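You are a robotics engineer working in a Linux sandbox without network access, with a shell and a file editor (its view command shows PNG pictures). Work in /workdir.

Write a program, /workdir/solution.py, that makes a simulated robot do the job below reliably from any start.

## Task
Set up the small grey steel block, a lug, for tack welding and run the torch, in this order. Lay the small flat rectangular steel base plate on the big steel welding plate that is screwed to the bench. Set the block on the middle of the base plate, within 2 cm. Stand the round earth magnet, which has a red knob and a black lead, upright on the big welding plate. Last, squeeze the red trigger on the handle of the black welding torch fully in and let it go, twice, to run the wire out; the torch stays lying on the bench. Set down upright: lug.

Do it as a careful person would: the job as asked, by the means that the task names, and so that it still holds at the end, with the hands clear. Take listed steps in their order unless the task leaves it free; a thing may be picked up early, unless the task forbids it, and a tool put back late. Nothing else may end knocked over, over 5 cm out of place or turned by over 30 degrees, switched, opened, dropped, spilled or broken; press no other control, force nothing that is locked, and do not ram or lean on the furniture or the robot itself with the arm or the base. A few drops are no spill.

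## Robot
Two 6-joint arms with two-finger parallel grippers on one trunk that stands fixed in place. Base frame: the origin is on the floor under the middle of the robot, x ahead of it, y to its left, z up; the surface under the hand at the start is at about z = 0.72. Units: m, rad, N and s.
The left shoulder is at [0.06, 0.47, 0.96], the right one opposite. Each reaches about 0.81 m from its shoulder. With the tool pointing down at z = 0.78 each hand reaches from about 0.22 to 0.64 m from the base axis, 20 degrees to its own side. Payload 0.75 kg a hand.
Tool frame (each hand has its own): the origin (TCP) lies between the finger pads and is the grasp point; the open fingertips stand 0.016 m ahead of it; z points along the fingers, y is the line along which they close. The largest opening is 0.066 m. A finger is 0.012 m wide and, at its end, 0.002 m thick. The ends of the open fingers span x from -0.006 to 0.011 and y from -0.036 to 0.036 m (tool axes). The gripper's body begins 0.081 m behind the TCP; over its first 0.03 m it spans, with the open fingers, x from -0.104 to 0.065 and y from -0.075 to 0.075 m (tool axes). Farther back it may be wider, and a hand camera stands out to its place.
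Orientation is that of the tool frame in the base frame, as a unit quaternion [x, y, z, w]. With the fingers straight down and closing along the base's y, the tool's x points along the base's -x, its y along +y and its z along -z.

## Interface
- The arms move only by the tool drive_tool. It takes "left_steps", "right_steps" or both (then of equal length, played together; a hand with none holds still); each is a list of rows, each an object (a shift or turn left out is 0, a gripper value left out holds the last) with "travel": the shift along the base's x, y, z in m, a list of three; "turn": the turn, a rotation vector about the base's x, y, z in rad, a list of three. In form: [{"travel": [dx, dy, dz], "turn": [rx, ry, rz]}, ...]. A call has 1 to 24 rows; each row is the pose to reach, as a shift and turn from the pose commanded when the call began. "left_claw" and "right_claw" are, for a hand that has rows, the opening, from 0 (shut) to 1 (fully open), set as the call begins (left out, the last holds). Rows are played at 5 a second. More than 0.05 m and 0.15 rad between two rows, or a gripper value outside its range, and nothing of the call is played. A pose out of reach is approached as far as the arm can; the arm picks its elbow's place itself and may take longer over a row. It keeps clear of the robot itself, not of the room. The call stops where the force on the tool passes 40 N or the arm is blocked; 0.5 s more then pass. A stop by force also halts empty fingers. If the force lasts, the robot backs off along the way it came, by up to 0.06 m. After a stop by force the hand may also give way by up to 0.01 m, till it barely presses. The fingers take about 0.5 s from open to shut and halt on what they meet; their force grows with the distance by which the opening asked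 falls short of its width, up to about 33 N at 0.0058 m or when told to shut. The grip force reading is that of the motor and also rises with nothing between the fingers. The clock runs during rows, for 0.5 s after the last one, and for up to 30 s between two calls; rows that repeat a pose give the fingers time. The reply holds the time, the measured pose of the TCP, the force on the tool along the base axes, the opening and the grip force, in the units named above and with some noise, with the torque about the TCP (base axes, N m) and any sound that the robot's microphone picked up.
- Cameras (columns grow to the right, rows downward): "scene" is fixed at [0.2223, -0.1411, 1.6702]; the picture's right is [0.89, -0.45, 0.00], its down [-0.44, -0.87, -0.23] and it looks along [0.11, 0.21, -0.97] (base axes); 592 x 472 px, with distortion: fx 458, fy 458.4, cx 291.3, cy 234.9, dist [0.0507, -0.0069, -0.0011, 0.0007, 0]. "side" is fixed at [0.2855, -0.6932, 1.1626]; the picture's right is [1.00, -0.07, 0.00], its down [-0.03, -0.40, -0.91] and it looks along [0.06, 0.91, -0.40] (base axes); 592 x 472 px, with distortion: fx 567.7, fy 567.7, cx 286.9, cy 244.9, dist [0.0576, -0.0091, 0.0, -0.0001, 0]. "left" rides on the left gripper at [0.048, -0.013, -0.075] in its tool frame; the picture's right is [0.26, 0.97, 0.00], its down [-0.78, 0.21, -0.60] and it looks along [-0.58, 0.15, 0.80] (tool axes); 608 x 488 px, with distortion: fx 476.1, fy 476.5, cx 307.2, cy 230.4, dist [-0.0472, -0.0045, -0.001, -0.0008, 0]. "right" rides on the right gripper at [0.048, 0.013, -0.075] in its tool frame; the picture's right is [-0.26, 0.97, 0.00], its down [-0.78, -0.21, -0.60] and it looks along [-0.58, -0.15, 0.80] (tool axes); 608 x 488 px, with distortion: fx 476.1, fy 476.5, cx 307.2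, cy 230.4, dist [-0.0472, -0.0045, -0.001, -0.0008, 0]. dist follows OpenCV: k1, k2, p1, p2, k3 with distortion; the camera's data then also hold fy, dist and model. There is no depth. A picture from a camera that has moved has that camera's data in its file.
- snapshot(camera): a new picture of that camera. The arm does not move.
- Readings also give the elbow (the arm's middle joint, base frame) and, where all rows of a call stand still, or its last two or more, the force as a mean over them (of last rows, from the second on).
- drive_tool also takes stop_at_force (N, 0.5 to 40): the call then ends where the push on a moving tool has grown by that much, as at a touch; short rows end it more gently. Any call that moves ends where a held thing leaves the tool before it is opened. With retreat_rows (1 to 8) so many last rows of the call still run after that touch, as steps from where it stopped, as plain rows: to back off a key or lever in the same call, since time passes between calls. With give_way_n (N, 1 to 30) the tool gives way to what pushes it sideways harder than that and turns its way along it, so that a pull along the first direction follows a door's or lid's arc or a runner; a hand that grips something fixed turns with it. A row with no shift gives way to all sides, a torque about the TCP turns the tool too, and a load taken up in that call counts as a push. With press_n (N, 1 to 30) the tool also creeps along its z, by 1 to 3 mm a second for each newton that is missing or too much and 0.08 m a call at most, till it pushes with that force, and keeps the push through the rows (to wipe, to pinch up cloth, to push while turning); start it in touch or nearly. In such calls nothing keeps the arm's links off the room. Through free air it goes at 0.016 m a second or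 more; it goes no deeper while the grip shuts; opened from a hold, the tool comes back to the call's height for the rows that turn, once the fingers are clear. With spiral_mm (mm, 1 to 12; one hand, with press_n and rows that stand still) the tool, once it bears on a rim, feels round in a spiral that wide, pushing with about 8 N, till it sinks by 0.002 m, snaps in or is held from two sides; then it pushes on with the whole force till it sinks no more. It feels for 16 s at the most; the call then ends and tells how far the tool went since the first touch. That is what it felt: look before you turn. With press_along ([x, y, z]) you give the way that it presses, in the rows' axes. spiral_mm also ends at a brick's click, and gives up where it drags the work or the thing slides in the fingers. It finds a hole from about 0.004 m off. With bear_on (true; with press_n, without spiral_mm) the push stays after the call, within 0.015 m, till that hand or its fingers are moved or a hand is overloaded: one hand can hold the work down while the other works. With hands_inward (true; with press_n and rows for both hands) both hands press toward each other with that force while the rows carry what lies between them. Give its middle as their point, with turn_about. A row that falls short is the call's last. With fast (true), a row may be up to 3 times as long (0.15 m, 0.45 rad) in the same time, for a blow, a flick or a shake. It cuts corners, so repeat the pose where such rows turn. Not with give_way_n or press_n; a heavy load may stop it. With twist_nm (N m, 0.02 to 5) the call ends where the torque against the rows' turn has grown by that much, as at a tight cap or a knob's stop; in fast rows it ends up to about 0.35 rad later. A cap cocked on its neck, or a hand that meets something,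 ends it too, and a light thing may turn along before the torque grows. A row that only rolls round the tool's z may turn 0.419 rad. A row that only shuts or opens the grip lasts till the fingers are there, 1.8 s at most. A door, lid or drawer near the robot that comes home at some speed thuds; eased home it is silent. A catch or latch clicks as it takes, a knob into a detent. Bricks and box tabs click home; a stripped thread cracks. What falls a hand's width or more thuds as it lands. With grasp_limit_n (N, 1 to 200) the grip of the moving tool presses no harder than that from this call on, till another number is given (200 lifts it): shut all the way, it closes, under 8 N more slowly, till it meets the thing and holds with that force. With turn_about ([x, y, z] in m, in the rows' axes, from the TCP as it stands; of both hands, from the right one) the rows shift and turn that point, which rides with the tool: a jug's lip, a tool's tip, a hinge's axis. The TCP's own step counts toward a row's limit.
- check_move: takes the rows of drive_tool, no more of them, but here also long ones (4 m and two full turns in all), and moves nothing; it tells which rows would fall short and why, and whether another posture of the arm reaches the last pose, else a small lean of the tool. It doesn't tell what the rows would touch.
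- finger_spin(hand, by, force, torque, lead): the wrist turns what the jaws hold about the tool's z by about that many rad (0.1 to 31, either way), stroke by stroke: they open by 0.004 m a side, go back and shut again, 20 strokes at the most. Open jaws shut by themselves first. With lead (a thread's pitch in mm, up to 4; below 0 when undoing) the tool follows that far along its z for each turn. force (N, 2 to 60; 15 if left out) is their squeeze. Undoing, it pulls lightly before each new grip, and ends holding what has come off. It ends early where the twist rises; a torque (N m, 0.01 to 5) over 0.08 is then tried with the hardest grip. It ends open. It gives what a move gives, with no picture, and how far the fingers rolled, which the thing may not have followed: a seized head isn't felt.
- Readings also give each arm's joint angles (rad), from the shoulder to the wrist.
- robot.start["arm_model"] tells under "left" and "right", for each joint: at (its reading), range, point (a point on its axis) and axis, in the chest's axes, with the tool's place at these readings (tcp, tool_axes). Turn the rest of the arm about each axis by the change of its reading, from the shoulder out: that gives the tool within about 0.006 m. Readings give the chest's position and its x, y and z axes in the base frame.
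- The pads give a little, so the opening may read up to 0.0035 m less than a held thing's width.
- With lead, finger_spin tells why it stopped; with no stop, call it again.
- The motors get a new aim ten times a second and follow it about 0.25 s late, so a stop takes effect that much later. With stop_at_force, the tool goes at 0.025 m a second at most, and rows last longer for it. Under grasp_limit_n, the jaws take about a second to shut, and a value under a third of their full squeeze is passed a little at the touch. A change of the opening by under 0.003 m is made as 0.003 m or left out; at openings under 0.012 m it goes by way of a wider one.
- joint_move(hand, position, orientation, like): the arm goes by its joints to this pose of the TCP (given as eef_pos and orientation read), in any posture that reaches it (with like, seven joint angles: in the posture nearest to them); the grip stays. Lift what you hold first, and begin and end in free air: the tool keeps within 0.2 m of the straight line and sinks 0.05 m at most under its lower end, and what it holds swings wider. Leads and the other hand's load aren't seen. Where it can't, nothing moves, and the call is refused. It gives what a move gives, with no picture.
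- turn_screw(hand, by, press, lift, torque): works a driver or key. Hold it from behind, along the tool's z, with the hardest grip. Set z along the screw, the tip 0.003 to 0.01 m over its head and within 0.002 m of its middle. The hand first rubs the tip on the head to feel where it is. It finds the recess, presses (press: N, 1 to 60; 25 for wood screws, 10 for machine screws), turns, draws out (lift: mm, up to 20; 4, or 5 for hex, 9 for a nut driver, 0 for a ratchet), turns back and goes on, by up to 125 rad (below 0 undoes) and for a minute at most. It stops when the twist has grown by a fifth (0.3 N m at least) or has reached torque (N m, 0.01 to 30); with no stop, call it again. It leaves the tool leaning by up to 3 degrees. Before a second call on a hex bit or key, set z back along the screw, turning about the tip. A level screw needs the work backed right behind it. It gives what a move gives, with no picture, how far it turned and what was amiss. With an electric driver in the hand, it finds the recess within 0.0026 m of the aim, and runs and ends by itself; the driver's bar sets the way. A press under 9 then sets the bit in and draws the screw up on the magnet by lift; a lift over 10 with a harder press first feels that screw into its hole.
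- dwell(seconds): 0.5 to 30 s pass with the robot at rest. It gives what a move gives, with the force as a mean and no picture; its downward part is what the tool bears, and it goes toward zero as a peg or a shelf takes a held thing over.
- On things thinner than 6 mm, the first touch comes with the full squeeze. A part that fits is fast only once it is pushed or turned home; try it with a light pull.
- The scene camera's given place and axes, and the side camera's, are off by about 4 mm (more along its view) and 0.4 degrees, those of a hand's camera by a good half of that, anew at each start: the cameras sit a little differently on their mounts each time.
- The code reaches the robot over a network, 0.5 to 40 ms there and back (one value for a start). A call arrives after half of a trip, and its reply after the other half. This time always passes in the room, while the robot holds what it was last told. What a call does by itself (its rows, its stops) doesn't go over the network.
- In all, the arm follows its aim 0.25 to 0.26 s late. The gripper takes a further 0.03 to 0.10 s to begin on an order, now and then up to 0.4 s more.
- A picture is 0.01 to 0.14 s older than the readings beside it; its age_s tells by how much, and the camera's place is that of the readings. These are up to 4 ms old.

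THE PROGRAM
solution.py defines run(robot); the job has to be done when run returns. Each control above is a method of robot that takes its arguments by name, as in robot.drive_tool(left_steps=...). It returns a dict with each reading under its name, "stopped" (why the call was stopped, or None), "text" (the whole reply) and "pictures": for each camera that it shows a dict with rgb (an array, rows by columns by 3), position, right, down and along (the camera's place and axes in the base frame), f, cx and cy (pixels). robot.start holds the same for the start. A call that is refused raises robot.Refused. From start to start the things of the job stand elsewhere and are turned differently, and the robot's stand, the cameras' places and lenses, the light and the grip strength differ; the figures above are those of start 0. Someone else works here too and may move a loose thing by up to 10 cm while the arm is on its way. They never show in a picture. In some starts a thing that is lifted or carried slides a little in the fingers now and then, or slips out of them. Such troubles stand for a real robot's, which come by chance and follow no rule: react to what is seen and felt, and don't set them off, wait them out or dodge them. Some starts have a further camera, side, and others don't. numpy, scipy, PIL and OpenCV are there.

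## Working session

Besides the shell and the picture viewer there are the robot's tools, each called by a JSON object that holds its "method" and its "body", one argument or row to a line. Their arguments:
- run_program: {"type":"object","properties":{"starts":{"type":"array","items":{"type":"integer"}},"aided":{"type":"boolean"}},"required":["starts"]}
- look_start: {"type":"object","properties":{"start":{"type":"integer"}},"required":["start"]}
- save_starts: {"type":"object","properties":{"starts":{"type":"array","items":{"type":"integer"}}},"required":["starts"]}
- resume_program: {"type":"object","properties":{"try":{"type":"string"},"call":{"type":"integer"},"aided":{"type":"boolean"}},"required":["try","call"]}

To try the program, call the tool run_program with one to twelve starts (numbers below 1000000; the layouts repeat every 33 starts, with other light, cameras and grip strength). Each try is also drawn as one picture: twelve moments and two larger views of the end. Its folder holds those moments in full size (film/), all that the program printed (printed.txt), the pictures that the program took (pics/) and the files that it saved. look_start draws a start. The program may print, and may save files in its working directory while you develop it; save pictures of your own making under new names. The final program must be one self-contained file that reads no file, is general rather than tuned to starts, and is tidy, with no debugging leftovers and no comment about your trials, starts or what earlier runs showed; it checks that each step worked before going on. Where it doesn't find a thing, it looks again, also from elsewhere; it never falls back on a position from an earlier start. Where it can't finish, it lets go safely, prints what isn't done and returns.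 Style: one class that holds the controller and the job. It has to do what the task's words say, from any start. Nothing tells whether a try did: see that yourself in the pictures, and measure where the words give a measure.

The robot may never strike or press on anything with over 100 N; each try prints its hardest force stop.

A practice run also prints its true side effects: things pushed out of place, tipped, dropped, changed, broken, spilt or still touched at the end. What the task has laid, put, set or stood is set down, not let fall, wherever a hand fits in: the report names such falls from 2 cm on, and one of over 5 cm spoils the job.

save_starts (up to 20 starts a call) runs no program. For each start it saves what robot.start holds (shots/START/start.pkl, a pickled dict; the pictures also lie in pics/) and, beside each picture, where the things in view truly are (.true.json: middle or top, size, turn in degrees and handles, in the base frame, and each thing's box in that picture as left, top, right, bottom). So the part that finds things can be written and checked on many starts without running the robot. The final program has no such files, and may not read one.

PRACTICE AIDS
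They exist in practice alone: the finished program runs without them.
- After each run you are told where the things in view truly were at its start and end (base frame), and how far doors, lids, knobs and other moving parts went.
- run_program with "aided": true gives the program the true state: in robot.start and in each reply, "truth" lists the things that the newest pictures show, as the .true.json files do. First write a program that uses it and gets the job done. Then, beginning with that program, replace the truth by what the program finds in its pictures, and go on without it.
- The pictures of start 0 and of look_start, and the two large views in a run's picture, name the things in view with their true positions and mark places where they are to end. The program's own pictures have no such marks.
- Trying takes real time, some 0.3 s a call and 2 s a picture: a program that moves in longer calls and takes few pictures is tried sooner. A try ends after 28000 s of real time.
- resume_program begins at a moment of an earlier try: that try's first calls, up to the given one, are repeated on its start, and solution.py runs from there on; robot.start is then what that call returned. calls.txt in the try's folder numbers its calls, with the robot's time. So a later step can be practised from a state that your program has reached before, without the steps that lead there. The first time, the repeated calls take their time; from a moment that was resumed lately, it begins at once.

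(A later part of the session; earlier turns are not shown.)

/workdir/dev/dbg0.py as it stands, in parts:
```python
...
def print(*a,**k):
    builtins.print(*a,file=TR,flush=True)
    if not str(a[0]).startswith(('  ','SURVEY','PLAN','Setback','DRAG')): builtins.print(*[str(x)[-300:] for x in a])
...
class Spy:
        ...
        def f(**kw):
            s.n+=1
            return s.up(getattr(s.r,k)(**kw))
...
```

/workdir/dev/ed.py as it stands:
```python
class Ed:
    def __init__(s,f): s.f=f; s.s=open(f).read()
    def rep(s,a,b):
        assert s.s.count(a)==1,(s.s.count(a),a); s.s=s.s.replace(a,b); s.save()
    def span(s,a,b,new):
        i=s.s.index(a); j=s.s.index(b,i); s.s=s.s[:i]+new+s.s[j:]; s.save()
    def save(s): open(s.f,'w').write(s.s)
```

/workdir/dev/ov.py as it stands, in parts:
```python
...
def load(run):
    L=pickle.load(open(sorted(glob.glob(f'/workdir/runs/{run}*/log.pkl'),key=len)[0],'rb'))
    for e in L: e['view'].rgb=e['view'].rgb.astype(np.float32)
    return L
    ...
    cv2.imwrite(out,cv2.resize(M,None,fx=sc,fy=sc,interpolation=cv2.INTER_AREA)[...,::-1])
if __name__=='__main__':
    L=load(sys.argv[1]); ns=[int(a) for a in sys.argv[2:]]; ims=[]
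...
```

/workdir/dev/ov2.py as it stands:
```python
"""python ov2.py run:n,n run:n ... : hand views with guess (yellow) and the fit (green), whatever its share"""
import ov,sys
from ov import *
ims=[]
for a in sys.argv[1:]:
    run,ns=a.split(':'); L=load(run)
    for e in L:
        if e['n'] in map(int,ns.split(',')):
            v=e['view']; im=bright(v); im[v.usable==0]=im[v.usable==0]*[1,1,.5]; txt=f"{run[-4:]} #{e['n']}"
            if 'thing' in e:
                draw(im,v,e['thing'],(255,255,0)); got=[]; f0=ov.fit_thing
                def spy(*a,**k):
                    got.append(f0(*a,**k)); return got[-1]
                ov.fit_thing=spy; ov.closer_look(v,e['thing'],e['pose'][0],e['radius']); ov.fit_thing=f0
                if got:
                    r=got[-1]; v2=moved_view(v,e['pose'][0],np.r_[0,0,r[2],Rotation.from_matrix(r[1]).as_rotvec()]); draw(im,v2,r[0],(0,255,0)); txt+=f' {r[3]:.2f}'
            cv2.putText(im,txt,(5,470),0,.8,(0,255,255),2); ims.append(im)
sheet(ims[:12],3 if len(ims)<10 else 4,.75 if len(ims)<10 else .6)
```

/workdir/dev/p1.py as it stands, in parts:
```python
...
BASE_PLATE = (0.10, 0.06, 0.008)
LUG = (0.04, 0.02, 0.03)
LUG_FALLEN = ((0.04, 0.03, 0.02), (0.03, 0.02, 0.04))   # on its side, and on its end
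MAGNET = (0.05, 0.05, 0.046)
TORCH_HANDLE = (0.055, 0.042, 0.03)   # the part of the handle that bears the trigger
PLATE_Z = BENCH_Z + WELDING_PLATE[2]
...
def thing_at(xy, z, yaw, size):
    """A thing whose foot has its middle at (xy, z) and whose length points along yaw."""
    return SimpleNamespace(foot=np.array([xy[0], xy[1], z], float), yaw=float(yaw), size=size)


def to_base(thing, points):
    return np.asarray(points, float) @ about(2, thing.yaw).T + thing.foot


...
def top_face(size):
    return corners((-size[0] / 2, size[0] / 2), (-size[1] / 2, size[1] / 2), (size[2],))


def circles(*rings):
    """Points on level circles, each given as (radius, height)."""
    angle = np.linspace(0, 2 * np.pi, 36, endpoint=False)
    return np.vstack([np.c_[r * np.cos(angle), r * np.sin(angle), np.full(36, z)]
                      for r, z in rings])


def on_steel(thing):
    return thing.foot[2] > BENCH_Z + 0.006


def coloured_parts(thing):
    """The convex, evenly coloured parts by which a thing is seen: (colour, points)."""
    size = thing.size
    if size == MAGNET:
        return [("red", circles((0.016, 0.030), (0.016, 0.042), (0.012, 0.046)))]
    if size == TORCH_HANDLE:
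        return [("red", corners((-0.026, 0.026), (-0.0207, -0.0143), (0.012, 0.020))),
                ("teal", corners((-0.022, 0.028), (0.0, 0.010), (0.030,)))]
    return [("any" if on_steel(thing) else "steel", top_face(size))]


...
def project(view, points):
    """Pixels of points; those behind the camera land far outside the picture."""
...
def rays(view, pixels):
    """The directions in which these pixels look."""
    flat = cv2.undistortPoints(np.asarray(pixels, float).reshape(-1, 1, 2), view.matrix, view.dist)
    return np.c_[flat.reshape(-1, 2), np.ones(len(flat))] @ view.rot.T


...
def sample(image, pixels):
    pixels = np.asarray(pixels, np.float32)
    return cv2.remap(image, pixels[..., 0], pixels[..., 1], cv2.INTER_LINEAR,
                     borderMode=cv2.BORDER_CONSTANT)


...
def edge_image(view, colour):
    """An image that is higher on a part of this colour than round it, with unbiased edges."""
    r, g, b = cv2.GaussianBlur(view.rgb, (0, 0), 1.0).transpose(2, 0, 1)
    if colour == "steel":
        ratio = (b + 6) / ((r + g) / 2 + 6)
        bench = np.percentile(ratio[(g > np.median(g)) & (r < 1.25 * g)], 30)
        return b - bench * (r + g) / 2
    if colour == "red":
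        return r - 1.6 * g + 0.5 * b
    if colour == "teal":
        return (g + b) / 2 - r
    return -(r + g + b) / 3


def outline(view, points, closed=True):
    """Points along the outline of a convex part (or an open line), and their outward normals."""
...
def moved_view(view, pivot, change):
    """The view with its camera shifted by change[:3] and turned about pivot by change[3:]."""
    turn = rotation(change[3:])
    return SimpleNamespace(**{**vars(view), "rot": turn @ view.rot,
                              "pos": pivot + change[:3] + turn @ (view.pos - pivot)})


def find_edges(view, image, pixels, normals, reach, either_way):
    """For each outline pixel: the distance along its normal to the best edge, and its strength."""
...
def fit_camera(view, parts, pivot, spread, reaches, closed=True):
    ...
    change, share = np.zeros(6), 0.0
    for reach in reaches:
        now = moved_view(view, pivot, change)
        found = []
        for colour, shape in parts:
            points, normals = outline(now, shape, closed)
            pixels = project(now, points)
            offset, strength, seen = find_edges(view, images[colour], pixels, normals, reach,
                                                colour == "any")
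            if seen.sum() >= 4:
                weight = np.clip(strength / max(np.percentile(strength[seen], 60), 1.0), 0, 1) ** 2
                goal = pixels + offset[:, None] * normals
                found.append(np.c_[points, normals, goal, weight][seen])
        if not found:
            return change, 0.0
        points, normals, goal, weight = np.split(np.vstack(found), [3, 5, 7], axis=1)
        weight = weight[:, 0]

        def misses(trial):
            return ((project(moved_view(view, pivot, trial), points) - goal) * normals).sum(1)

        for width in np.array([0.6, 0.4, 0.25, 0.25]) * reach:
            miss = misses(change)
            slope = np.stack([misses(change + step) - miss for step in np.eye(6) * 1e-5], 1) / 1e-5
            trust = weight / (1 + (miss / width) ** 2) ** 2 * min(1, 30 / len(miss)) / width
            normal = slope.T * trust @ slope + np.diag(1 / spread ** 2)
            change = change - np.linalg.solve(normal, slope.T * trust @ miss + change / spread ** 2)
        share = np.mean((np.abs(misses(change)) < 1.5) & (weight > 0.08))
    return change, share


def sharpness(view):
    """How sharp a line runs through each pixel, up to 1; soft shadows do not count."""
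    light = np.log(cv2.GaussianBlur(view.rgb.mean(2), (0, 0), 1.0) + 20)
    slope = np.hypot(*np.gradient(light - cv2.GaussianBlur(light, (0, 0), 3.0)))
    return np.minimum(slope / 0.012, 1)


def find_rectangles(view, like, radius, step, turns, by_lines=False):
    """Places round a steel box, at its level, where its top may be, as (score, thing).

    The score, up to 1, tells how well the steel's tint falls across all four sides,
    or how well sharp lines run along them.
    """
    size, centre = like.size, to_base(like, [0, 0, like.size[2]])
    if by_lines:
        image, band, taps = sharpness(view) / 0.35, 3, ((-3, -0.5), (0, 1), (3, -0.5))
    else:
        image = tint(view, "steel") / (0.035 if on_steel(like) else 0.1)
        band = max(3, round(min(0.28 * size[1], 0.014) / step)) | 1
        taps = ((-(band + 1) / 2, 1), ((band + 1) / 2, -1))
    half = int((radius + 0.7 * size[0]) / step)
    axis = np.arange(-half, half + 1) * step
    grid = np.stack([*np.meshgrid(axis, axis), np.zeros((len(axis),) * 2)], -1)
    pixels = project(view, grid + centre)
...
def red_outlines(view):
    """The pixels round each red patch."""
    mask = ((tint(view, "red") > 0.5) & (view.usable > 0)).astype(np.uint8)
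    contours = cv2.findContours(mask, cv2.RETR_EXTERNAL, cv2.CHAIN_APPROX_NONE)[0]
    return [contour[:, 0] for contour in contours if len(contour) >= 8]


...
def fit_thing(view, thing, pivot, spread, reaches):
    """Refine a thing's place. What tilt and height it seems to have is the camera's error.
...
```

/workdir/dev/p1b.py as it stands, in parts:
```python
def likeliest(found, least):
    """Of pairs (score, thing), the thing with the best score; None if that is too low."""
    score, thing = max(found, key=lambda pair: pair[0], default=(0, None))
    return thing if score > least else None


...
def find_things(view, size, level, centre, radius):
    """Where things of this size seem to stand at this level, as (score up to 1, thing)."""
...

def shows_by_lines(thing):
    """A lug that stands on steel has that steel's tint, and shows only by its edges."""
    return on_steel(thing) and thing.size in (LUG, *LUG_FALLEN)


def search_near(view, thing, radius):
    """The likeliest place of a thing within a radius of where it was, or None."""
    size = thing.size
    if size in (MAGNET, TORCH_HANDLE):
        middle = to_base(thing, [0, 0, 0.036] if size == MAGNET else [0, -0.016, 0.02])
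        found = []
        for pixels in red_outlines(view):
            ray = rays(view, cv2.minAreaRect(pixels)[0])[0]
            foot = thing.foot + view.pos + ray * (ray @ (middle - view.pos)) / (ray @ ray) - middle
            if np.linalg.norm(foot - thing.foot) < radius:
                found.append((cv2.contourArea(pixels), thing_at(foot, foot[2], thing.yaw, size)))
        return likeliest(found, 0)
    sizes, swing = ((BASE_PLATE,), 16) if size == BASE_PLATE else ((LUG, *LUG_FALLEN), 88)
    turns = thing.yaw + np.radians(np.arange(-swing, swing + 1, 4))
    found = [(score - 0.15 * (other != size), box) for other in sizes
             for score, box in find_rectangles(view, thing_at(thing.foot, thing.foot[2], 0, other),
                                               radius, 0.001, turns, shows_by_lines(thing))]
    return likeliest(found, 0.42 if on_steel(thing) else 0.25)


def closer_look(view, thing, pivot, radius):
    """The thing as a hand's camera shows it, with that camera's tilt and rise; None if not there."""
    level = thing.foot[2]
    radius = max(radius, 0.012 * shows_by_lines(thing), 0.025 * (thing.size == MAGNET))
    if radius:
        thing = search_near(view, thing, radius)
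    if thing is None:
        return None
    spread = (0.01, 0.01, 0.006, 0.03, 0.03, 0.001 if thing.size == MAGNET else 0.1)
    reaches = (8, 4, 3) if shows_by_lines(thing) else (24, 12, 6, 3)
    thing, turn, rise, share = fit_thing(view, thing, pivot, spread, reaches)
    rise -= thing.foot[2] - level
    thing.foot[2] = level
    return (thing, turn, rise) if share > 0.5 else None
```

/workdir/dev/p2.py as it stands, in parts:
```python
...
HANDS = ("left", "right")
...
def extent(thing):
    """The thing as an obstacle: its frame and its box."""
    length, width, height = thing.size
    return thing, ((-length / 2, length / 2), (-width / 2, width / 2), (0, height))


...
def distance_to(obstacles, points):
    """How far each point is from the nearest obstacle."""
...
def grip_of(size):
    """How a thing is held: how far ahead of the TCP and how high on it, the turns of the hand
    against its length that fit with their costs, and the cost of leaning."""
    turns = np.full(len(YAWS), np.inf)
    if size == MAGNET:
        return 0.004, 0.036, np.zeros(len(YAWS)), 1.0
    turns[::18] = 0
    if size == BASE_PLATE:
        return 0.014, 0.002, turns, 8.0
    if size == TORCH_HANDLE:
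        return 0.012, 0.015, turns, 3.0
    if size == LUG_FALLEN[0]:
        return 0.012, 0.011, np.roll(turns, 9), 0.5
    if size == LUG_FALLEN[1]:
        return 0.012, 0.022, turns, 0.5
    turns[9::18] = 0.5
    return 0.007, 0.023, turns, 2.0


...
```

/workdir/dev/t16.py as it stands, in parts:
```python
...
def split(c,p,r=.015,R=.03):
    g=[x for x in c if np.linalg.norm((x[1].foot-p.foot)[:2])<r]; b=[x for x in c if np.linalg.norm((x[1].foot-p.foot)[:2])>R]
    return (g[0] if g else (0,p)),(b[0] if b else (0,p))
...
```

```bash
cd /workdir/dev; python - <<'EOF'
from ed import Ed
e=Ed('p1.py'); e.rep("circles((0.016, 0.030), (0.016, 0.042)","circles((0.016, 0.032), (0.016, 0.042)")
e=Ed('p1b.py'); e.rep("[0, 0, 0.036] if size == MAGNET","[0, 0, 0.038] if size == MAGNET")
e=Ed('p2.py'); e.rep("return 0.004, 0.036,","return 0.004, 0.037,")
EOF
python tr.py 014_start0 76 175 s | grep -v "^[0-9]* [lr] " | grep -v "SURVEY.*\(torch\|magnet\)" | cut -c1-120; python tr.py 014_start0 316 330; python tr.py 014_start15 104 116
```

```text
!! row 8 the held thing lef
#78 fingers 1.0 w 66.0 grip 0.0 at (468,319,799) -30.7 -0.4
SURVEY #82 steel base plate (498,325,732) 97.5 0.64/0.62 (468,351,732) 0.0
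#85 sight (498,325,732) 97.5 -> (492,320,732) 100.6 share 0.79 tilt [-0. -0.1 0. ] rise 2.5
#86 sight (492,320,740) 0.0 -> None share 0.39 tilt [-0. -0.1 0. ] rise 2.5
#88 sight (498,325,732) 97.5 -> (493,320,732) 100.6 share 0.89 tilt [ 0.1 -0.4 -0. ] rise 2.0
#89 sight (493,320,740) 0.0 -> (447,310,740) -58.1 (0.03, 0.02, 0.04) share 0.75 tilt [ 0.2 -0.5 -0. ] rise 0.1
SURVEY lug_on ((0.03, 0.02, 0.04), array([-4, 47. ]))
PLAN steel lug left cost 4.1 turn 180 lean -30 goal (340,250,720) -120.0
#91 sight (452,314,740) -58.1 -> (430,320,740) -58.5 (0.04, 0.02, 0.03) share 0.92 tilt [-0.3 -0. 0. ] rise 11.6
Setback: the hand does not see the thing as it was.
SURVEY #94 steel base plate (498,322,732) 97.5 0.68/0.56 (471,339,732) 0.0
#97 sight (498,322,732) 97.5 -> (492,319,732) 100.5 share 0.86 tilt [ 0. -0.2 0. ] rise 2.7
#98 sight (492,319,740) 0.0 -> None None tilt [ 0. -0.2 0. ] rise 2.7
#100 sight (498,322,732) 97.5 -> (493,320,732) 100.9 share 0.95 tilt [-0.7 -1.1 0. ] rise 2.1
#101 sight (493,320,740) 0.0 -> None share 0.39 tilt [-0.7 -1.1 0. ] rise 2.1
#104 sight (498,322,732) 97.5 -> (494,320,732) 100.6 share 0.95 tilt [-0.2 -1. -0. ] rise 2.3
#105 sight (494,320,740) 0.0 -> None None tilt [-0.2 -1. -0. ] rise 2.3
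SURVEY lug_on
SURVEY #105 steel lug None 0.31/0.30 (430,-464,720) 90.0
SURVEY #108 steel lug [500. 400.] (434,408,732) 135.0 0.60/0.52 (426,340,732) 135.0
#111 sight (434,408,732) 135.0 -> None None tilt [-0.2 -1. -0. ] rise 2.3
#113 sight (434,408,732) 135.0 -> None None tilt [-0.2 -1. -0. ] rise 2.3
SURVEY #115 steel lug [500. 200.] None 0.37/0.33 (539,72,732) 30.0
SURVEY #117 steel lug [280. 400.] None 0.50/0.42 (448,365,732) 75.0
SURVEY #119 steel lug [280. 200.] None 0.50/0.38 (412,72,732) 135.0
SURVEY #122 steel lug [500. 0.] (668,53,732) 120.0 0.50/0.33 (426,60,732) 150.0
#127 sight (668,53,732) 120.0 -> None None tilt [-0.2 -1. -0. ] rise 2.3
#130 sight (668,53,732) 120.0 -> None None tilt [-0.2 -1. -0. ] rise 2.3
SURVEY #136 steel lug [280. 0.] (416,-168,720) 105.0 0.99/0.61 (428,-140,720) 30.0
#138 sight (416,-168,720) 105.0 -> None share 0.43 tilt [0. 0. 0.] rise 0.0
#140 sight (416,-168,720) 105.0 -> None share 0.34 tilt [0. 0. 0.] rise 0.0
SURVEY #142 steel lug [ 500. -200.] None 0.35/0.30 (430,-412,720) 90.0
SURVEY #145 steel lug [ 280. -200.] (432,-156,720) 150.0 0.80/0.27 (419,-373,720) 105.0
#148 sight (432,-156,720) 150.0 -> None share 0.34 tilt [0. 0. 0.] rise 0.0
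#152 sight (432,-156,720) 150.0 -> None share 0.31 tilt [0. 0. 0.] rise 0.0
SURVEY #154 steel lug [ 500. -400.] None 0.28/0.27 (443,-592,720) 135.0
SURVEY #156 steel lug [ 280. -400.] None 0.30/0.30 (451,-437,720) 30.0
Setback: not found: lug.
SURVEY #159 steel base plate (495,324,732) 97.5 0.64/0.56 (468,345,732) 7.5
#162 sight (495,324,732) 97.5 -> (492,320,732) 100.6 share 0.82 tilt [-0. -0.1 0. ] rise 3.0
#163 sight (492,320,740) 0.0 -> None None tilt [-0. -0.1 0. ] rise 3.0
#165 sight (495,324,732) 97.5 -> (493,319,732) 100.8 share 0.95 tilt [-0.7 -1. 0. ] rise 2.0
#166 sight (493,319,740) 0.0 -> None share 0.49 tilt [-0.7 -1. 0. ] rise 2.0
#169 sight (495,324,732) 97.5 -> (494,320,732) 100.6 share 1.00 tilt [-0.2 -0.9 -0. ] rise 2.7
#170 sight (494,320,740) 0.0 -> None None tilt [-0.2 -0.9 -0. ] rise 2.7
SURVEY lug_on
SURVEY #170 steel lug None 0.29/0.27 (452,-394,720) 45.0
SURVEY #174 steel lug [280. 0.] (411,-165,720) 105.0 0.99/0.70 (420,-136,720) 60.0
#316 sight (576,-92,720) 0.0 -> (562,-90,720) 0.0 share 0.68 tilt [-0.4 -0.8 0. ] rise 13.6
318 r 535,-86,785 350,50 d-3,-1,-3 F3,6,3 e1.05 w66
#319 sight (562,-90,720) 0.0 -> (567,-93,720) 0.0 share 0.67 tilt [-2.1 -4. -0. ] rise 8.2
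321 r 549,-91,777 350,50 d-0,1,0 F2,1,3 e1.00 w66
323 r 564,-93,764 350,50 d-0,-1,0 F3,4,6 e0.94 w66
#324 sight (567,-93,720) 0.0 -> (564,-92,720) 0.0 share 0.53 tilt [-2.8 -3.8 0. ] rise -4.8
325 r 564,-93,762 350,50 d-1,-2,-7 F10,10,-1 e0.94 w66
326 r 564,-93,762 350,50 d2,4,2 F5,6,-9 e0.90 w66
327 r 564,-93,762 350,50 d-2,-1,-7 F12,15,-6 e0.95 w66
Setback: something is in the way of the right hand.
#328 fingers 1.0 w 66.0 grip 0.0 at (561,-94,754) -9.4 49.5
105 l 539,-36,777 330,50 d-0,1,-1 F-4,3,5 e0.84 w66
108 l 553,-43,764 330,50 d-0,-0,1 F0,-0,3 e0.69 w66
#109 sight (555,-45,720) -0.0 -> (554,-43,720) -0.0 share 0.80 tilt [-1.7 -2.3 -0. ] rise 0.6
110 l 554,-44,762 330,50 d1,-0,-0 F4,-6,5 e0.67 w66
#111 fingers 0.0 w 31.1 grip 20.9 at (554,-43,761) -30.2 50.0
112 l 554,-44,779 -30,50 d-2,3,-18 F18,-22,-10 e0.69 w31
114 l 511,-19,803 -30,50 d26,-16,-39 F1,1,-0 e0.81 w31
!! row 24 the force on the t
116 l 554,-44,776 -30,50 d-2,2,-10 F4,-8,3 e0.69 w31
```

```bash
cd /workdir/dev; python ov2.py 014_start0:82,86,89,91,108,115,136,138,145; python tr.py 014_start0 174 200 s | grep -v "^[0-9]* [lr] " | grep -v "SURVEY.*\(torch\|magnet\)" | cut -c1-120
```

```text
SURVEY #174 steel lug [280. 0.] (411,-165,720) 105.0 0.99/0.70 (420,-136,720) 60.0
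#176 sight (411,-165,720) 105.0 -> None share 0.30 tilt [0. 0. 0.] rise 0.0
#178 sight (411,-165,720) 105.0 -> None share 0.29 tilt [0. 0. 0.] rise 0.0
SURVEY #181 steel lug [500. 0.] (581,-56,720) 15.0 0.80/0.60 (629,35,732) 165.0
#185 sight (581,-56,720) 15.0 -> None share 0.39 tilt [0. 0. 0.] rise 0.0
#195 sight (581,-56,720) 15.0 -> None share 0.26 tilt [0. 0. 0.] rise 0.0
```

View /workdir/view/a.png

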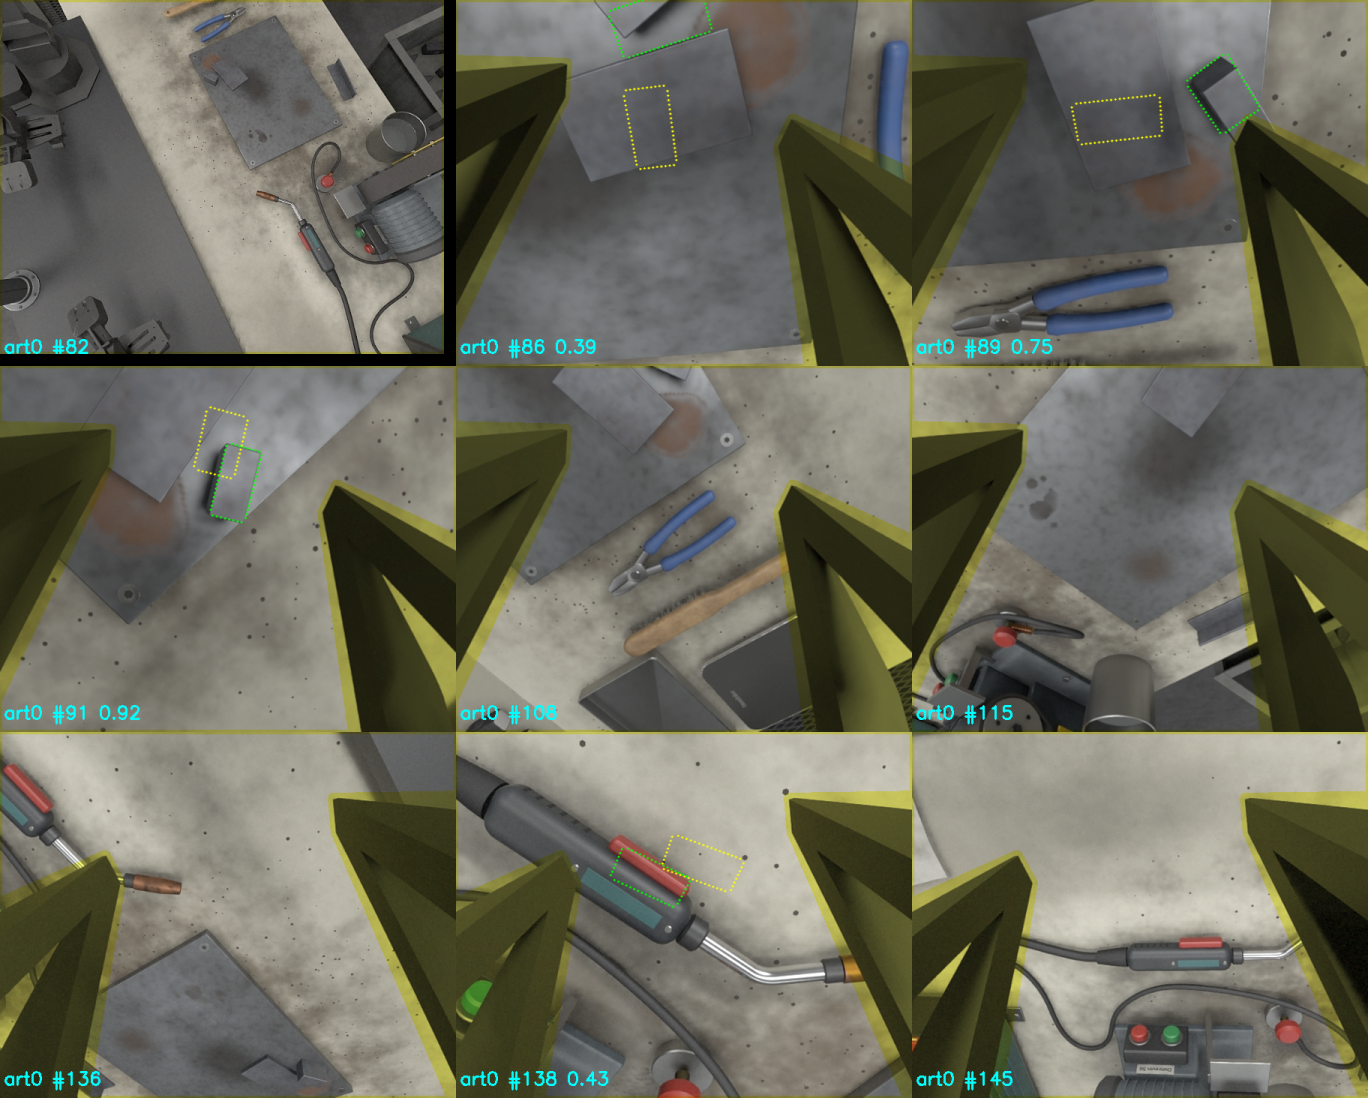

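```bash
cd /workdir/dev; python tr.py 014_start2 55 110 s | grep "lug_on\|PLAN\|sight\|fingers" | cut -c1-110 | head -24; python tr.py 014_start0 196 232 s | grep -v "^[0-9]* [lr] " | grep -v "SURVEY.*\(torch\|magnet\)" | cut -c1-120 | head -12
```

```text
#70 fingers 1.0 w 65.5 grip 0.1 at (584,301,765) -160.0 -11.0
#79 sight (570,311,732) 127.5 -> (582,311,732) 130.5 share 0.75 tilt [ 0.7 0.5 -0. ] rise -1.7
#80 sight (582,311,740) 0.0 -> (593,304,740) 20.3 share 0.83 tilt [1.3 0.3 0. ] rise -0.6
SURVEY lug_on ((0.04, 0.02, 0.03), array([-13, -4.8]))
PLAN steel lug left cost 0.4 turn 180 lean -10 goal (570,311,740) 20.0
#88 sight (570,311,732) 127.5 -> (583,309,732) 129.5 share 0.88 tilt [2.6 0.2 0. ] rise 2.2
#91 sight (581,304,740) 20.3 -> (592,300,740) 19.8 share 0.86 tilt [2.5 0.1 0. ] rise 2.9
#94 sight (592,300,740) 19.8 -> (591,301,740) 19.9 share 0.80 tilt [2.6 0. 0. ] rise 2.1
#98 fingers 0.0 w 19.6 grip 26.2 at (583,300,768) -160.3 -9.8
#109 fingers 1.0 w 65.5 grip 0.0 at (578,307,769) -160.0 -10.4
SURVEY #201 steel lug [ 280. -200.] None 0.00/0.00 []
SURVEY #204 steel lug [280. 200.] (417,348,732) 45.0 0.69/0.65 (422,390,732) 45.0
#206 sight (417,348,732) 45.0 -> (433,322,732) 121.9 (0.04, 0.02, 0.03) share 0.97 tilt [ 0. -0.4 -0. ] rise 4.9
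PLAN steel lug left cost 0.8 turn 90 lean 0 goal (495,324,740) 120.0
#209 sight (495,324,732) 97.5 -> (492,320,732) 100.8 share 0.73 tilt [-0.4 -0.7 0. ] rise 3.3
#212 sight (433,322,732) 121.9 -> (433,324,732) 122.0 share 0.71 tilt [-0.4 -0.7 0. ] rise -0.1
#214 sight (433,324,732) 122.0 -> (432,322,732) 121.9 share 0.82 tilt [-0.8 0.1 0. ] rise 2.7
#217 fingers 0.0 w 39.4 grip 33.1 at (428,319,761) -148.5 0.2
#227 fingers 1.0 w 66.0 grip 0.1 at (485,317,769) -150.2 -0.1
SURVEY #231 steel base plate (498,322,732) 105.0 0.85/0.60 (437,420,732) 45.0
```

```bash
cd /workdir/dev; cat > e3.py <<'EOF'
from ed import Ed
e=Ed('p1.py')
e.rep('''MAGNET = (0.05''','''LUGS = (LUG, *LUG_FALLEN)
MAGNET = (0.05''')
e.rep('''def coloured_parts(thing):''','''def shows_by_lines(thing):
    """A lug that stands on steel has that steel's tint, and shows only by its edges."""
    return on_steel(thing) and thing.size in LUGS


def coloured_parts(thing):''')
e.rep('''    return [("any" if on_steel(thing) else "steel", top_face(size))]''','''    top = top_face(size)
    if shows_by_lines(thing):
        return [("any", top), ("any", np.vstack([top, top * [1, 1, 0]]))]
    return [("any" if on_steel(thing) else "steel", top)]''')
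e=Ed('p1b.py')
i=e.s.index("def shows_by_lines(")
e.s=e.s[:i]+'''def search_near(view, thing, radius):
    """The likely places of a thing within a radius of where it was; a lug may have toppled."""
    size = thing.size
    if size in (MAGNET, TORCH_HANDLE):
        middle = to_base(thing, [0, 0, 0.038] if size == MAGNET else [0, -0.016, 0.02])
        found = []
        for pixels in red_outlines(view):
            ray = rays(view, cv2.minAreaRect(pixels)[0])[0]
            foot = thing.foot + view.pos + ray * (ray @ (middle - view.pos)) / (ray @ ray) - middle
            if np.linalg.norm(foot - thing.foot) < radius:
                found.append((cv2.contourArea(pixels), thing_at(foot, foot[2], thing.yaw, size)))
        return [likeliest(found, 0)]
    sizes, swing = ((BASE_PLATE,), 16) if size == BASE_PLATE else (LUGS, 88)
    turns = thing.yaw + np.radians(np.arange(-swing, swing + 1, 4))
    found = [(score - 0.15 * (other != size), box) for other in sizes
             for score, box in find_rectangles(view, thing_at(thing.foot, thing.foot[2], 0, other),
                                               radius, 0.001, turns)]
    if shows_by_lines(thing):
        return [box for _, box in sorted(found, key=lambda pair: -pair[0])[:12]]
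    return [likeliest(found, 0.42 if on_steel(thing) else 0.25)]


def closer_look(view, thing, pivot, radius):
    """The thing as a hand's camera shows it, with that camera's tilt and rise; None if not there."""
    by_lines = shows_by_lines(thing)
    radius = max(radius, 0.012 * by_lines, 0.025 * (thing.size == MAGNET))
    spread = (0.01, 0.01, 0.006, 0.03, 0.03, 0.001 if thing.size == MAGNET else 0.1)
    fits = []
    for guess in filter(None, search_near(view, thing, radius) if radius else [thing]):
        seen, turn, rise, share = fit_thing(view, guess, pivot, spread,
                                            (10, 5, 3) if by_lines else (24, 12, 6, 3))
        rise -= seen.foot[2] - thing.foot[2]
        seen.foot[2] = thing.foot[2]
        fits.append((share - 0.08 * (seen.size != thing.size), (seen, turn, rise)))
    return likeliest(fits, 0.5)
'''
e.save()
e=Ed('p1.py')
e.rep("def find_rectangles(view, like, radius, step, turns, by_lines=False):","def find_rectangles(view, like, radius, step, turns, from_afar=False):")
e.rep("    if by_lines:\n","    if shows_by_lines(like):\n")
e.rep(", from_afar=False","")
e.rep('''    The score, up to 1, tells how well the steel's tint falls across all four sides,
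    or how well sharp lines run along them.''','''    The score, up to 1, tells how well the steel's tint falls across all four sides,
    or, for a lug on steel, how well sharp lines run along them.''')
EOF
python e3.py; cat > t34.py <<'EOF'
import ov,time
from ov import *
from multiprocessing import Pool
cv2.setNumThreads(1)
C=[]
for e in load('014_start0'):
    if 84<=e['n']<=215 and e['cam'] in HANDS:
        px=project(e['view'],np.array([[.431,.321,.762]]))[0]
        if 20<px[0]<588 and 20<px[1]<468 and e['view'].usable[int(px[1]),int(px[0])]: C.append(('W',e,thing_at((.462,.319),.736,0,LUG),.07))
for r in sorted(glob.glob('/workdir/runs/01[124]*')):
    L=load(r.split('/')[-1]); k=0
    for a,e in zip(L,L[1:]):
        if 'thing' in e and e['thing'].size==LUG and e['thing'].foot[2]>.735 and e['radius']==.05 and k<1 and '014_start0' not in r: C.append((r[-11:],e,e['thing'],.07)); k+=1
        if 'thing' in a and a['thing'].size==BASE_PLATE and on_steel(a['thing']) and 'thing' in e and e['thing'].size==LUG and not on_steel(e['thing']) and a['n']<75: C.append(('NEG'+r[-11:],a,thing_at(a['thing'].foot,.74,0,LUG),.07))
lk=ov.likeliest
def one(i):
    n,e,t,rad=C[i]; got=[]
    ov.likeliest=lambda f,l:(got.append(f),lk(f,l))[1]
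    t0=time.time(); r=ov.closer_look(e['view'],t,e['pose'][0],rad); f=sorted(got[-1],key=lambda x:-x[0])
    o=[x for x in f if x[1][0].size!=f[0][1][0].size or np.linalg.norm(x[1][0].foot-f[0][1][0].foot)>.008]
    D=lambda x:f"{x[0]:.2f} s{LUGS.index(x[1][0].size)} {np.round((x[1][0].foot[:2]-(t.foot[:2] if n!='W' else [.431,.321]))*1000).astype(int)} r{x[1][2]*1000:.0f}"
    return f"{n} #{e['n']} h{(e['view'].pos[2]-.76)*100:.0f} "+(D(f[0]) if f else '-')+' | '+(D(o[0]) if o else '-')
if __name__=='__main__':
    with Pool(2) as P: print('\n'.join(P.map(one,range(len(C)),1)))
EOF
time python t34.py
```

```text
W #88 h17 0.95 s0 [0 9] r13 | 0.72 s2 [2 0] r13
W #89 h17 0.95 s0 [0 9] r13 | 0.68 s0 [3 0] r13
W #91 h20 0.94 s0 [6 3] r8 | 0.48 s0 [-35  -2] r-4
W #104 h18 0.85 s0 [5 7] r7 | 0.56 s0 [ 9 -4] r4
W #105 h18 0.85 s0 [5 8] r7 | 0.57 s0 [ 9 -1] r7
W #117 h35 0.70 s0 [53  4] r2 | 0.64 s0 [55 62] r1
W #119 h34 0.64 s0 [ 43 -13] r1 | 0.55 s0 [ 74 -29] r0
W #136 h31 0.66 s0 [-40 -10] r-1 | 0.66 s0 [33 20] r0
W #169 h19 0.72 s0 [5 6] r4 | 0.46 s0 [ 8 -2] r5
W #170 h19 0.86 s0 [5 7] r5 | 0.53 s2 [7 0] r9
W #174 h31 0.71 s0 [56 58] r1 | 0.67 s0 [ -3 -18] r-1
W #206 h18 0.89 s0 [2 0] r6 | 0.65 s0 [57 -5] r-1
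W #209 h18 0.69 s0 [-2  6] r2 | 0.50 s0 [17 31] r2
W #212 h17 0.75 s0 [1 3] r1 | 0.47 s1 [7 6] r-8
W #214 h13 0.80 s0 [1 1] r7 | 0.50 s1 [6 5] r-3
NEG011_start13 #60 h18 0.59 s0 [-46 -20] r-1 | 0.54 s0 [-35  53] r0
011_start13 #85 h17 0.97 s0 [2 3] r2 | 0.58 s1 [0 5] r-8
NEG011_start16 #26 h16 0.65 s0 [ 21 -16] r3 | 0.61 s0 [ 40 -36] r-1
011_start16 #51 h15 0.87 s0 [1 0] r2 | 0.60 s0 [-28  22] r5
NEG011_start17 #49 h17 0.63 s2 [-59 -27] r3 | 0.60 s0 [-54  27] r3
011_start17 #73 h17 0.93 s0 [ 6 -1] r3 | 0.48 s1 [ -2 -54] r-1
NEG/011_start2 #29 h17 0.62 s0 [38 -6] r-3 | 0.56 s0 [-59  14] r-2
/011_start2 #55 h14 0.81 s0 [10 -5] r2 | 0.58 s0 [-30  33] r-1
NEG011_start21 #27 h18 0.55 s0 [30 12] r-1 | 0.51 s0 [34 25] r0
011_start21 #52 h17 0.83 s0 [4 0] r-1 | 0.62 s0 [15  4] r-3
NEG/011_start3 #56 h18 0.59 s0 [-52 -29] r3 | 0.59 s2 [62 26] r1
/011_start3 #81 h17 0.82 s0 [0 5] r2 | 0.63 s0 [ -6 -54] r0
NEG/012_start0 #27 h18 0.64 s0 [-17  38] r-0 | 0.58 s0 [-7 29] r-2
/012_start0 #50 h17 0.84 s0 [-1 -3] r0 | 0.48 s0 [  1 -28] r-0
NEG012_start16 #30 h16 0.56 s0 [ 8 -3] r2 | 0.56 s0 [-23 -43] r3
012_start16 #56 h17 0.79 s0 [-2  4] r2 | 0.62 s0 [-36  36] r-2
NEG/012_start2 #49 h17 0.68 s0 [19  4] r-1 | 0.63 s0 [ 8 16] r-2
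/012_start2 #76 h15 0.86 s0 [6 3] r0 | 0.48 s0 [-18 -23] r-0
NEG012_start21 #50 h18 0.51 s0 [-27   4] r-1 | 0.49 s0 [39 17] r-1
012_start21 #74 h17 0.85 s0 [ 5 -1] r-0 | 0.54 s0 [18 17] r-0
NEG/012_start3 #54 h18 0.68 s0 [-50   7] r-2 | 0.66 s0 [ -5 -22] r-2
NEG/012_start3 #71 h18 0.80 s0 [28 44] r0 | 0.59 s0 [-66 -25] r4
/012_start3 #95 h17 0.78 s0 [-1  4] r1 | 0.60 s2 [-4  8] r9
NEG/012_start6 #28 h19 0.50 s0 [-35  29] r0 | 0.49 s2 [ 11 -46] r4
/012_start6 #51 h17 0.79 s0 [2 3] r-2 | 0.55 s0 [-37  10] r2
NEG/014_start0 #54 h19 0.54 s0 [-14  41] r-1 | 0.48 s0 [-26  39] r1
NEG/014_start0 #66 h19 0.55 s0 [-16 -34] r-1 | 0.54 s0 [-15  33] r-1
NEG014_start15 #44 h16 0.61 s0 [  2 -48] r-4 | 0.56 s0 [-27  26] r-2
014_start15 #69 h17 0.85 s0 [-2 -1] r0 | 0.60 s1 [-7 -1] r-9
NEG/014_start2 #40 h19 0.65 s0 [ 3 20] r-3 | 0.51 s0 [-18  40] r-1
/014_start2 #80 h15 0.78 s0 [12 -8] r3 | 0.53 s0 [-17 -23] r0
NEG014_start30 #54 h18 0.69 s0 [-36  42] r-2 | 0.67 s0 [-7 44] r-1
014_start30 #88 h15 0.79 s0 [ 2 -2] r1 | 0.54 s0 [-15  34] r3
NEG/014_start6 #37 h19 0.58 s0 [  4 -23] r-1 | 0.53 s0 [-28  32] r-0
/014_start6 #66 h17 0.84 s0 [1 2] r-2 | 0.59 s0 [-19   6] r4
real	0m51.458s
user	1m17.857s
sys	0m10.659s
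```

```bash
cd /workdir/dev; cat > t35.py <<'EOF'
from t34 import *
import pickle
def one(i):
    n,e,t,rad=C[i]; v=e['view']; pv=e['pose'][0]; S=sharpness(v); S2=cv2.dilate(S,np.ones((3,3))); out=[]
    turns=t.yaw+np.radians(np.arange(-88,89,4))
    found=[(s,b) for o in LUGS for s,b in find_rectangles(v,thing_at(t.foot,t.foot[2],0,o),rad,.001,turns)]
    for s,g in sorted(found,key=lambda p:-p[0])[:24]:
        r=fit_thing(v,g,pv,(0.01,0.01,0.006,0.03,0.03,0.1),(10,5,3))
        v2=moved_view(v,pv,np.r_[0,0,r[2],Rotation.from_matrix(r[1]).as_rotvec()]); m=[]
        for c,p in coloured_parts(r[0]):
            px=project(v2,outline(v2,to_base(r[0],p))[0])[None]; u=sample(v.usable,px)>0
            m.append((sample(S2,px)[u].mean() if u.any() else 0,u.mean()))
        out.append((s,r[3],m[0][0],m[1][0],m[0][1],LUGS.index(g.size),*((r[0].foot[:2]-(t.foot[:2] if n!='W' else [.431,.321]))*1000),r[2]*1000))
    return n,e['n'],(v.pos[2]-.76),np.array(out)
if __name__=='__main__':
    with Pool(2) as P: pickle.dump(P.map(one,range(len(C)),1),open('t35.pkl','wb'))
EOF
python t35.py; cat > t36.py <<'EOF'
import pickle,numpy as np
R=pickle.load(open('t35.pkl','rb'))
for name,f in dict(line=lambda a:a[:,0],top=lambda a:a[:,2],sil=lambda a:a[:,3],both=lambda a:(a[:,2]+a[:,3])/2,prod=lambda a:a[:,1]*(a[:,2]+a[:,3])/2,mix=lambda a:(a[:,0]+a[:,1])/2,all=lambda a:(a[:,0]+2*a[:,1]+a[:,2]+a[:,3])/5).items():
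    P,N,O=[],[],[]
    for n,k,h,a in R:
        if h>.25 or not len(a): continue
        s=f(a)
        if n.startswith('NEG'): N.append(s.max()); continue
        ok=(a[:,5]==0)&(np.hypot(a[:,6],a[:,7])<16); P.append(s[ok].max() if ok.any() else 0); O.append(P[-1]-s[~ok].max())
    print(name,'pos',np.sort(P)[:4].round(2),'neg',np.sort(N)[-4:].round(2),'margin',np.sort(O)[:4].round(2))
print([int(np.argmax((a[:,5]==0)&(np.hypot(a[:,6],a[:,7])<16)&(a[:,1]>.68))) for n,k,h,a in R if not n.startswith('NEG')])
EOF
python t36.py
```

```text
line pos [0.3  0.39 0.47 0.53] neg [0.38 0.39 0.39 0.46] margin [-0.04 -0.04 -0.04  0.01]
top pos [0.98 0.98 0.99 1.  ] neg [0.92 0.96 0.96 0.97] margin [0. 0. 0. 0.]
sil pos [0.95 0.96 0.98 0.98] neg [0.92 0.93 0.96 0.97] margin [-0.    0.    0.    0.02]
both pos [0.98 0.98 0.98 0.98] neg [0.93 0.93 0.96 0.97] margin [0.01 0.02 0.02 0.02]
prod pos [0.67 0.72 0.73 0.77] neg [0.61 0.63 0.66 0.77] margin [0.09 0.11 0.12 0.13]
mix pos [0.6  0.62 0.62 0.64] neg [0.51 0.52 0.53 0.53] margin [0.06 0.1  0.1  0.1 ]
all pos [0.78 0.8  0.8  0.81] neg [0.69 0.69 0.7  0.76] margin [0.07 0.08 0.09 0.09]
[4, 0, 0, 0, 0, 0, 0, 0, 3, 2, 0, 0, 5, 0, 0, 0, 0, 0, 0, 0, 0, 0, 2, 0, 0, 0, 0, 0, 0, 0, 0]
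```

```bash
cd /workdir/dev; python - <<'EOF'
s=open('t35.py').read()
s=s.replace("S=sharpness(v); S2=cv2.dilate(S,np.ones((3,3)));","S2=np.log(cv2.GaussianBlur(v.rgb.mean(2),(0,0),1.0)+20);")
s=s.replace("""            px=project(v2,outline(v2,to_base(r[0],p))[0])[None]; u=sample(v.usable,px)>0
            m.append((sample(S2,px)[u].mean() if u.any() else 0,u.mean()))""","""            P,Nn=outline(v2,to_base(r[0],p)); off,st,u=find_edges(v2,S2,project(v2,P),Nn,2,True)
            m.append((np.minimum(st[u]/.1,1).mean() if u.any() else 0,u.mean()))""").replace("[:24]","[:10]")
open('t35.py','w').write(s)
EOF
python t35.py; python t36.py
```

```text
line pos [0.3  0.39 0.47 0.53] neg [0.38 0.39 0.39 0.46] margin [-0.04 -0.04 -0.04  0.01]
top pos [0.77 0.8  0.8  0.82] neg [0.58 0.59 0.65 0.67] margin [0.03 0.03 0.04 0.07]
sil pos [0.63 0.63 0.66 0.66] neg [0.58 0.58 0.66 0.67] margin [0.02 0.05 0.07 0.07]
both pos [0.73 0.74 0.75 0.76] neg [0.58 0.58 0.66 0.67] margin [0.06 0.07 0.07 0.08]
prod pos [0.54 0.6  0.62 0.63] neg [0.36 0.36 0.39 0.4 ] margin [0.15 0.16 0.17 0.2 ]
mix pos [0.6  0.62 0.62 0.64] neg [0.5  0.51 0.52 0.53] margin [0.06 0.1  0.1  0.1 ]
all pos [0.71 0.71 0.72 0.73] neg [0.54 0.55 0.56 0.57] margin [0.08 0.1  0.11 0.11]
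[4, 0, 0, 0, 0, 0, 0, 0, 3, 2, 0, 0, 5, 0, 0, 0, 0, 0, 0, 0, 0, 0, 2, 0, 0, 0, 0, 0, 0, 0, 0]
```

```bash
cd /workdir/dev; cat > e4.py <<'EOF'
from ed import Ed
e=Ed('p1.py')
e.rep('[("any", top), ("any", np.vstack([top, top * [1, 1, 0]]))]','[("lines", top), ("lines", np.vstack([top, top * [1, 1, 0]]))]')
e.rep('''    return -(r + g + b) / 3
''','''    if colour == "lines":
        return 100 * np.log((r + g + b) / 3 + 20)
    return -(r + g + b) / 3
''')
e.rep('''colour == "any")''','''colour in ("any", "lines"))''')
e.rep('''                goal = pixels + offset[:, None] * normals
                found.append(np.c_[points, normals, goal, weight][seen])''','''                clear = np.minimum(strength / 10, 1) if colour == "lines" else weight > 0.08
                goal = pixels + offset[:, None] * normals
                found.append(np.c_[points, normals, goal, weight, clear][seen])''')
e.rep('''        points, normals, goal, weight = np.split(np.vstack(found), [3, 5, 7], axis=1)
        weight = weight[:, 0]
''','''        points, normals, goal, rest = np.split(np.vstack(found), [3, 5, 7], axis=1)
        weight, clear = rest.T
''')
e.rep("np.mean((np.abs(misses(change)) < 1.5) & (weight > 0.08))","np.mean((np.abs(misses(change)) < 1.5) * clear)")
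e=Ed('p1b.py'); e.rep("[:12]]","[:10]]"); e.rep("0.08 * (seen.size != thing.size)","0.05 * (seen.size != thing.size)")
EOF
python e4.py; python t34.py | awk '{printf "%s %s %s %s %s/%s; ", substr($1,1,3),$2,$3,$4,$5,$(NF-4)$(NF-5)} NR%4==0{print ""}' | sed 's/|//g' | cut -c1-170
```

```text
W #88 h17 0.87 s0/0.65; W #89 h17 0.89 s0/s00.40; W #91 h20 0.96 s0/0.92; W #104 h18 0.78 s0/0.59; 
W #105 h18 0.90 s0/s00.60; W #117 h35 0.37 s0/0.33; W #119 h34 0.45 s0/0.34; W #136 h31 0.36 s0/0.29; 
W #169 h19 0.71 s0/0.42; W #170 h19 0.84 s0/s20.42; W #174 h31 0.40 s0/s00.31; W #206 h18 0.71 s0/s00.46; 
W #209 h18 0.60 s0/0.45; W #212 h17 0.81 s0/0.51; W #214 h13 0.84 s0/0.51; NEG #60 h18 0.63 s0/0.57; 
011 #85 h17 0.77 s0/0.44; NEG #26 h16 0.46 s0/0.36; 011 #51 h15 0.80 s0/0.44; NEG #49 h17 0.52 s2/0.41; 
011 #73 h17 0.71 s0/s20.49; NEG #29 h17 0.45 s0/s00.37; /01 #55 h14 0.81 s0/0.42; NEG #27 h18 0.54 s0/0.54; 
011 #52 h17 0.72 s0/0.34; NEG #56 h18 0.30 s0/s00.17; /01 #81 h17 0.69 s0/0.53; NEG #27 h18 0.47 s0/s00.46; 
/01 #50 h17 0.72 s0/s00.51; NEG #30 h16 0.50 s0/s00.47; 012 #56 h17 0.79 s0/0.51; NEG #49 h17 0.36 s0/0.33; 
/01 #76 h15 0.77 s0/s10.38; NEG #50 h18 0.52 s0/0.37; 012 #74 h17 0.72 s0/0.53; NEG #54 h18 0.35 s0/0.31; 
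NEG #71 h18 0.40 s0/0.27; /01 #95 h17 0.70 s0/0.53; NEG #28 h19 0.54 s0/0.53; /01 #51 h17 0.71 s0/0.57; 
NEG #54 h19 0.42 s0/0.41; NEG #66 h19 0.45 s0/0.43; NEG #44 h16 0.49 s0/0.35; 014 #69 h17 0.78 s0/0.52; 
NEG #40 h19 0.52 s0/s00.49; /01 #80 h15 0.82 s0/0.42; NEG #54 h18 0.44 s0/0.39; 014 #88 h15 0.75 s0/0.45; 
NEG #37 h19 0.52 s0/0.50; /01 #66 h17 0.72 s0/0.56; 
```

```bash
cd /workdir/dev; cat > e5.py <<'EOF'
from ed import Ed
e=Ed('p1.py')
e.rep('''if colour == "lines" else weight > 0.08''','''if colour == "lines" else np.ones(len(seen))''')
e.rep("np.mean((np.abs(misses(change)) < 1.5) * clear)","np.mean((np.abs(misses(change)) < 1.5) & (weight > 0.08)) * clear.mean()")
e=Ed('p1b.py')
e.span("    found = [(score - 0.15","def closer_look",'''    found = [pair for other in sizes for pair in find_rectangles(
        view, thing_at(thing.foot, thing.foot[2], 0, other), radius, 0.001, turns)]
    if shows_by_lines(thing):
        return [box for _, box in sorted(found, key=lambda pair: -pair[0])[:10]]
    return [likeliest([(score - 0.15 * (box.size != size), box) for score, box in found],
                      0.42 if on_steel(thing) else 0.25)]


''')
EOF
python e5.py; python t34.py > t34.out; awk '{printf "%s %s %s %s; ", substr($1,1,3),$3,$4,$5} NR%6==0{print ""}' t34.out| cut -c1-170
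```

```text
W h17 0.73 s0; W h17 0.76 s0; W h20 0.95 s0; W h18 0.66 s0; W h18 0.71 s0; W h35 0.31 s0; 
W h34 0.21 s1; W h31 0.29 s2; W h19 0.57 s0; W h19 0.67 s0; W h31 0.25 s1; W h18 0.66 s0; 
W h18 0.45 s0; W h17 0.73 s0; W h13 0.80 s0; NEG h18 0.22 s0; 011 h17 0.77 s0; NEG h16 0.36 s1; 
011 h15 0.70 s0; NEG h17 0.35 s2; 011 h17 0.69 s0; NEG h17 0.24 s1; /01 h14 0.73 s0; NEG h18 0.30 s0; 
011 h17 0.66 s0; NEG h18 0.22 s0; /01 h17 0.66 s0; NEG h18 0.23 s0; /01 h17 0.67 s0; NEG h16 0.26 s0; 
012 h17 0.75 s0; NEG h17 0.25 s0; /01 h15 0.71 s0; NEG h18 0.29 s0; 012 h17 0.65 s0; NEG h18 0.28 s0; 
NEG h18 0.28 s0; /01 h17 0.62 s0; NEG h19 0.27 s0; /01 h17 0.65 s0; NEG h19 0.23 s0; NEG h19 0.24 s2; 
NEG h16 0.32 s1; 014 h17 0.73 s0; NEG h19 0.33 s0; /01 h15 0.75 s0; NEG h18 0.25 s0; 014 h15 0.64 s0; 
NEG h19 0.30 s0; /01 h17 0.63 s0; 
```

```bash
cd /workdir/dev; cat > t37.py <<'EOF'
from ov import *
for e in load('014_start0'):
    if 82<=e['n']<=205 and 'thing' not in e:
        v=e['view']; px=project(v,np.array([[.431,.321,.762]]))[0]
        if 5<px[0]<600 and 5<px[1]<468 and v.usable[int(px[1]),int(px[0])]:
            W=e['plate']; f=[x for x in find_things(v,LUG,PLATE_Z,W.foot,.25) if distance_to([extent(W)],x[1].foot)<1e-6]; f.sort(key=lambda x:-x[0])
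            d=[np.linalg.norm(x[1].foot[:2]-[.431,.321]) for x in f]; k=[i for i in range(len(f)) if d[i]<.03]
            print(e['n'],e['cam'],px.round(),[(round(x[0],2),round(dd*1000)) for x,dd in zip(f[:4],d)],k[:1] and (k[0],round(f[k[0]][0],2)))
EOF
python t37.py
```

```text
82 scene [280. 106.] [(0.39, 251), (0.39, 252), (0.38, 213), (0.36, 242)] []
94 scene [280. 106.] [(0.4, 263), (0.4, 241), (0.4, 220), (0.38, 255)] []
117 left [302. 313.] [(0.47, 84), (0.45, 99), (0.43, 149), (0.43, 211)] (21, 0.34)
119 left [531.  74.] [(0.62, 13), (0.5, 12), (0.43, 15), (0.4, 18)] (0, 0.62)
136 right [380. 434.] [(0.39, 151), (0.38, 228), (0.38, 201), (0.37, 113)] (136, 0.25)
159 scene [280. 106.] [(0.39, 121), (0.39, 67), (0.38, 193), (0.38, 221)] (167, 0.25)
174 right [434. 415.] [(0.47, 206), (0.43, 191), (0.39, 207), (0.38, 175)] (145, 0.26)
```

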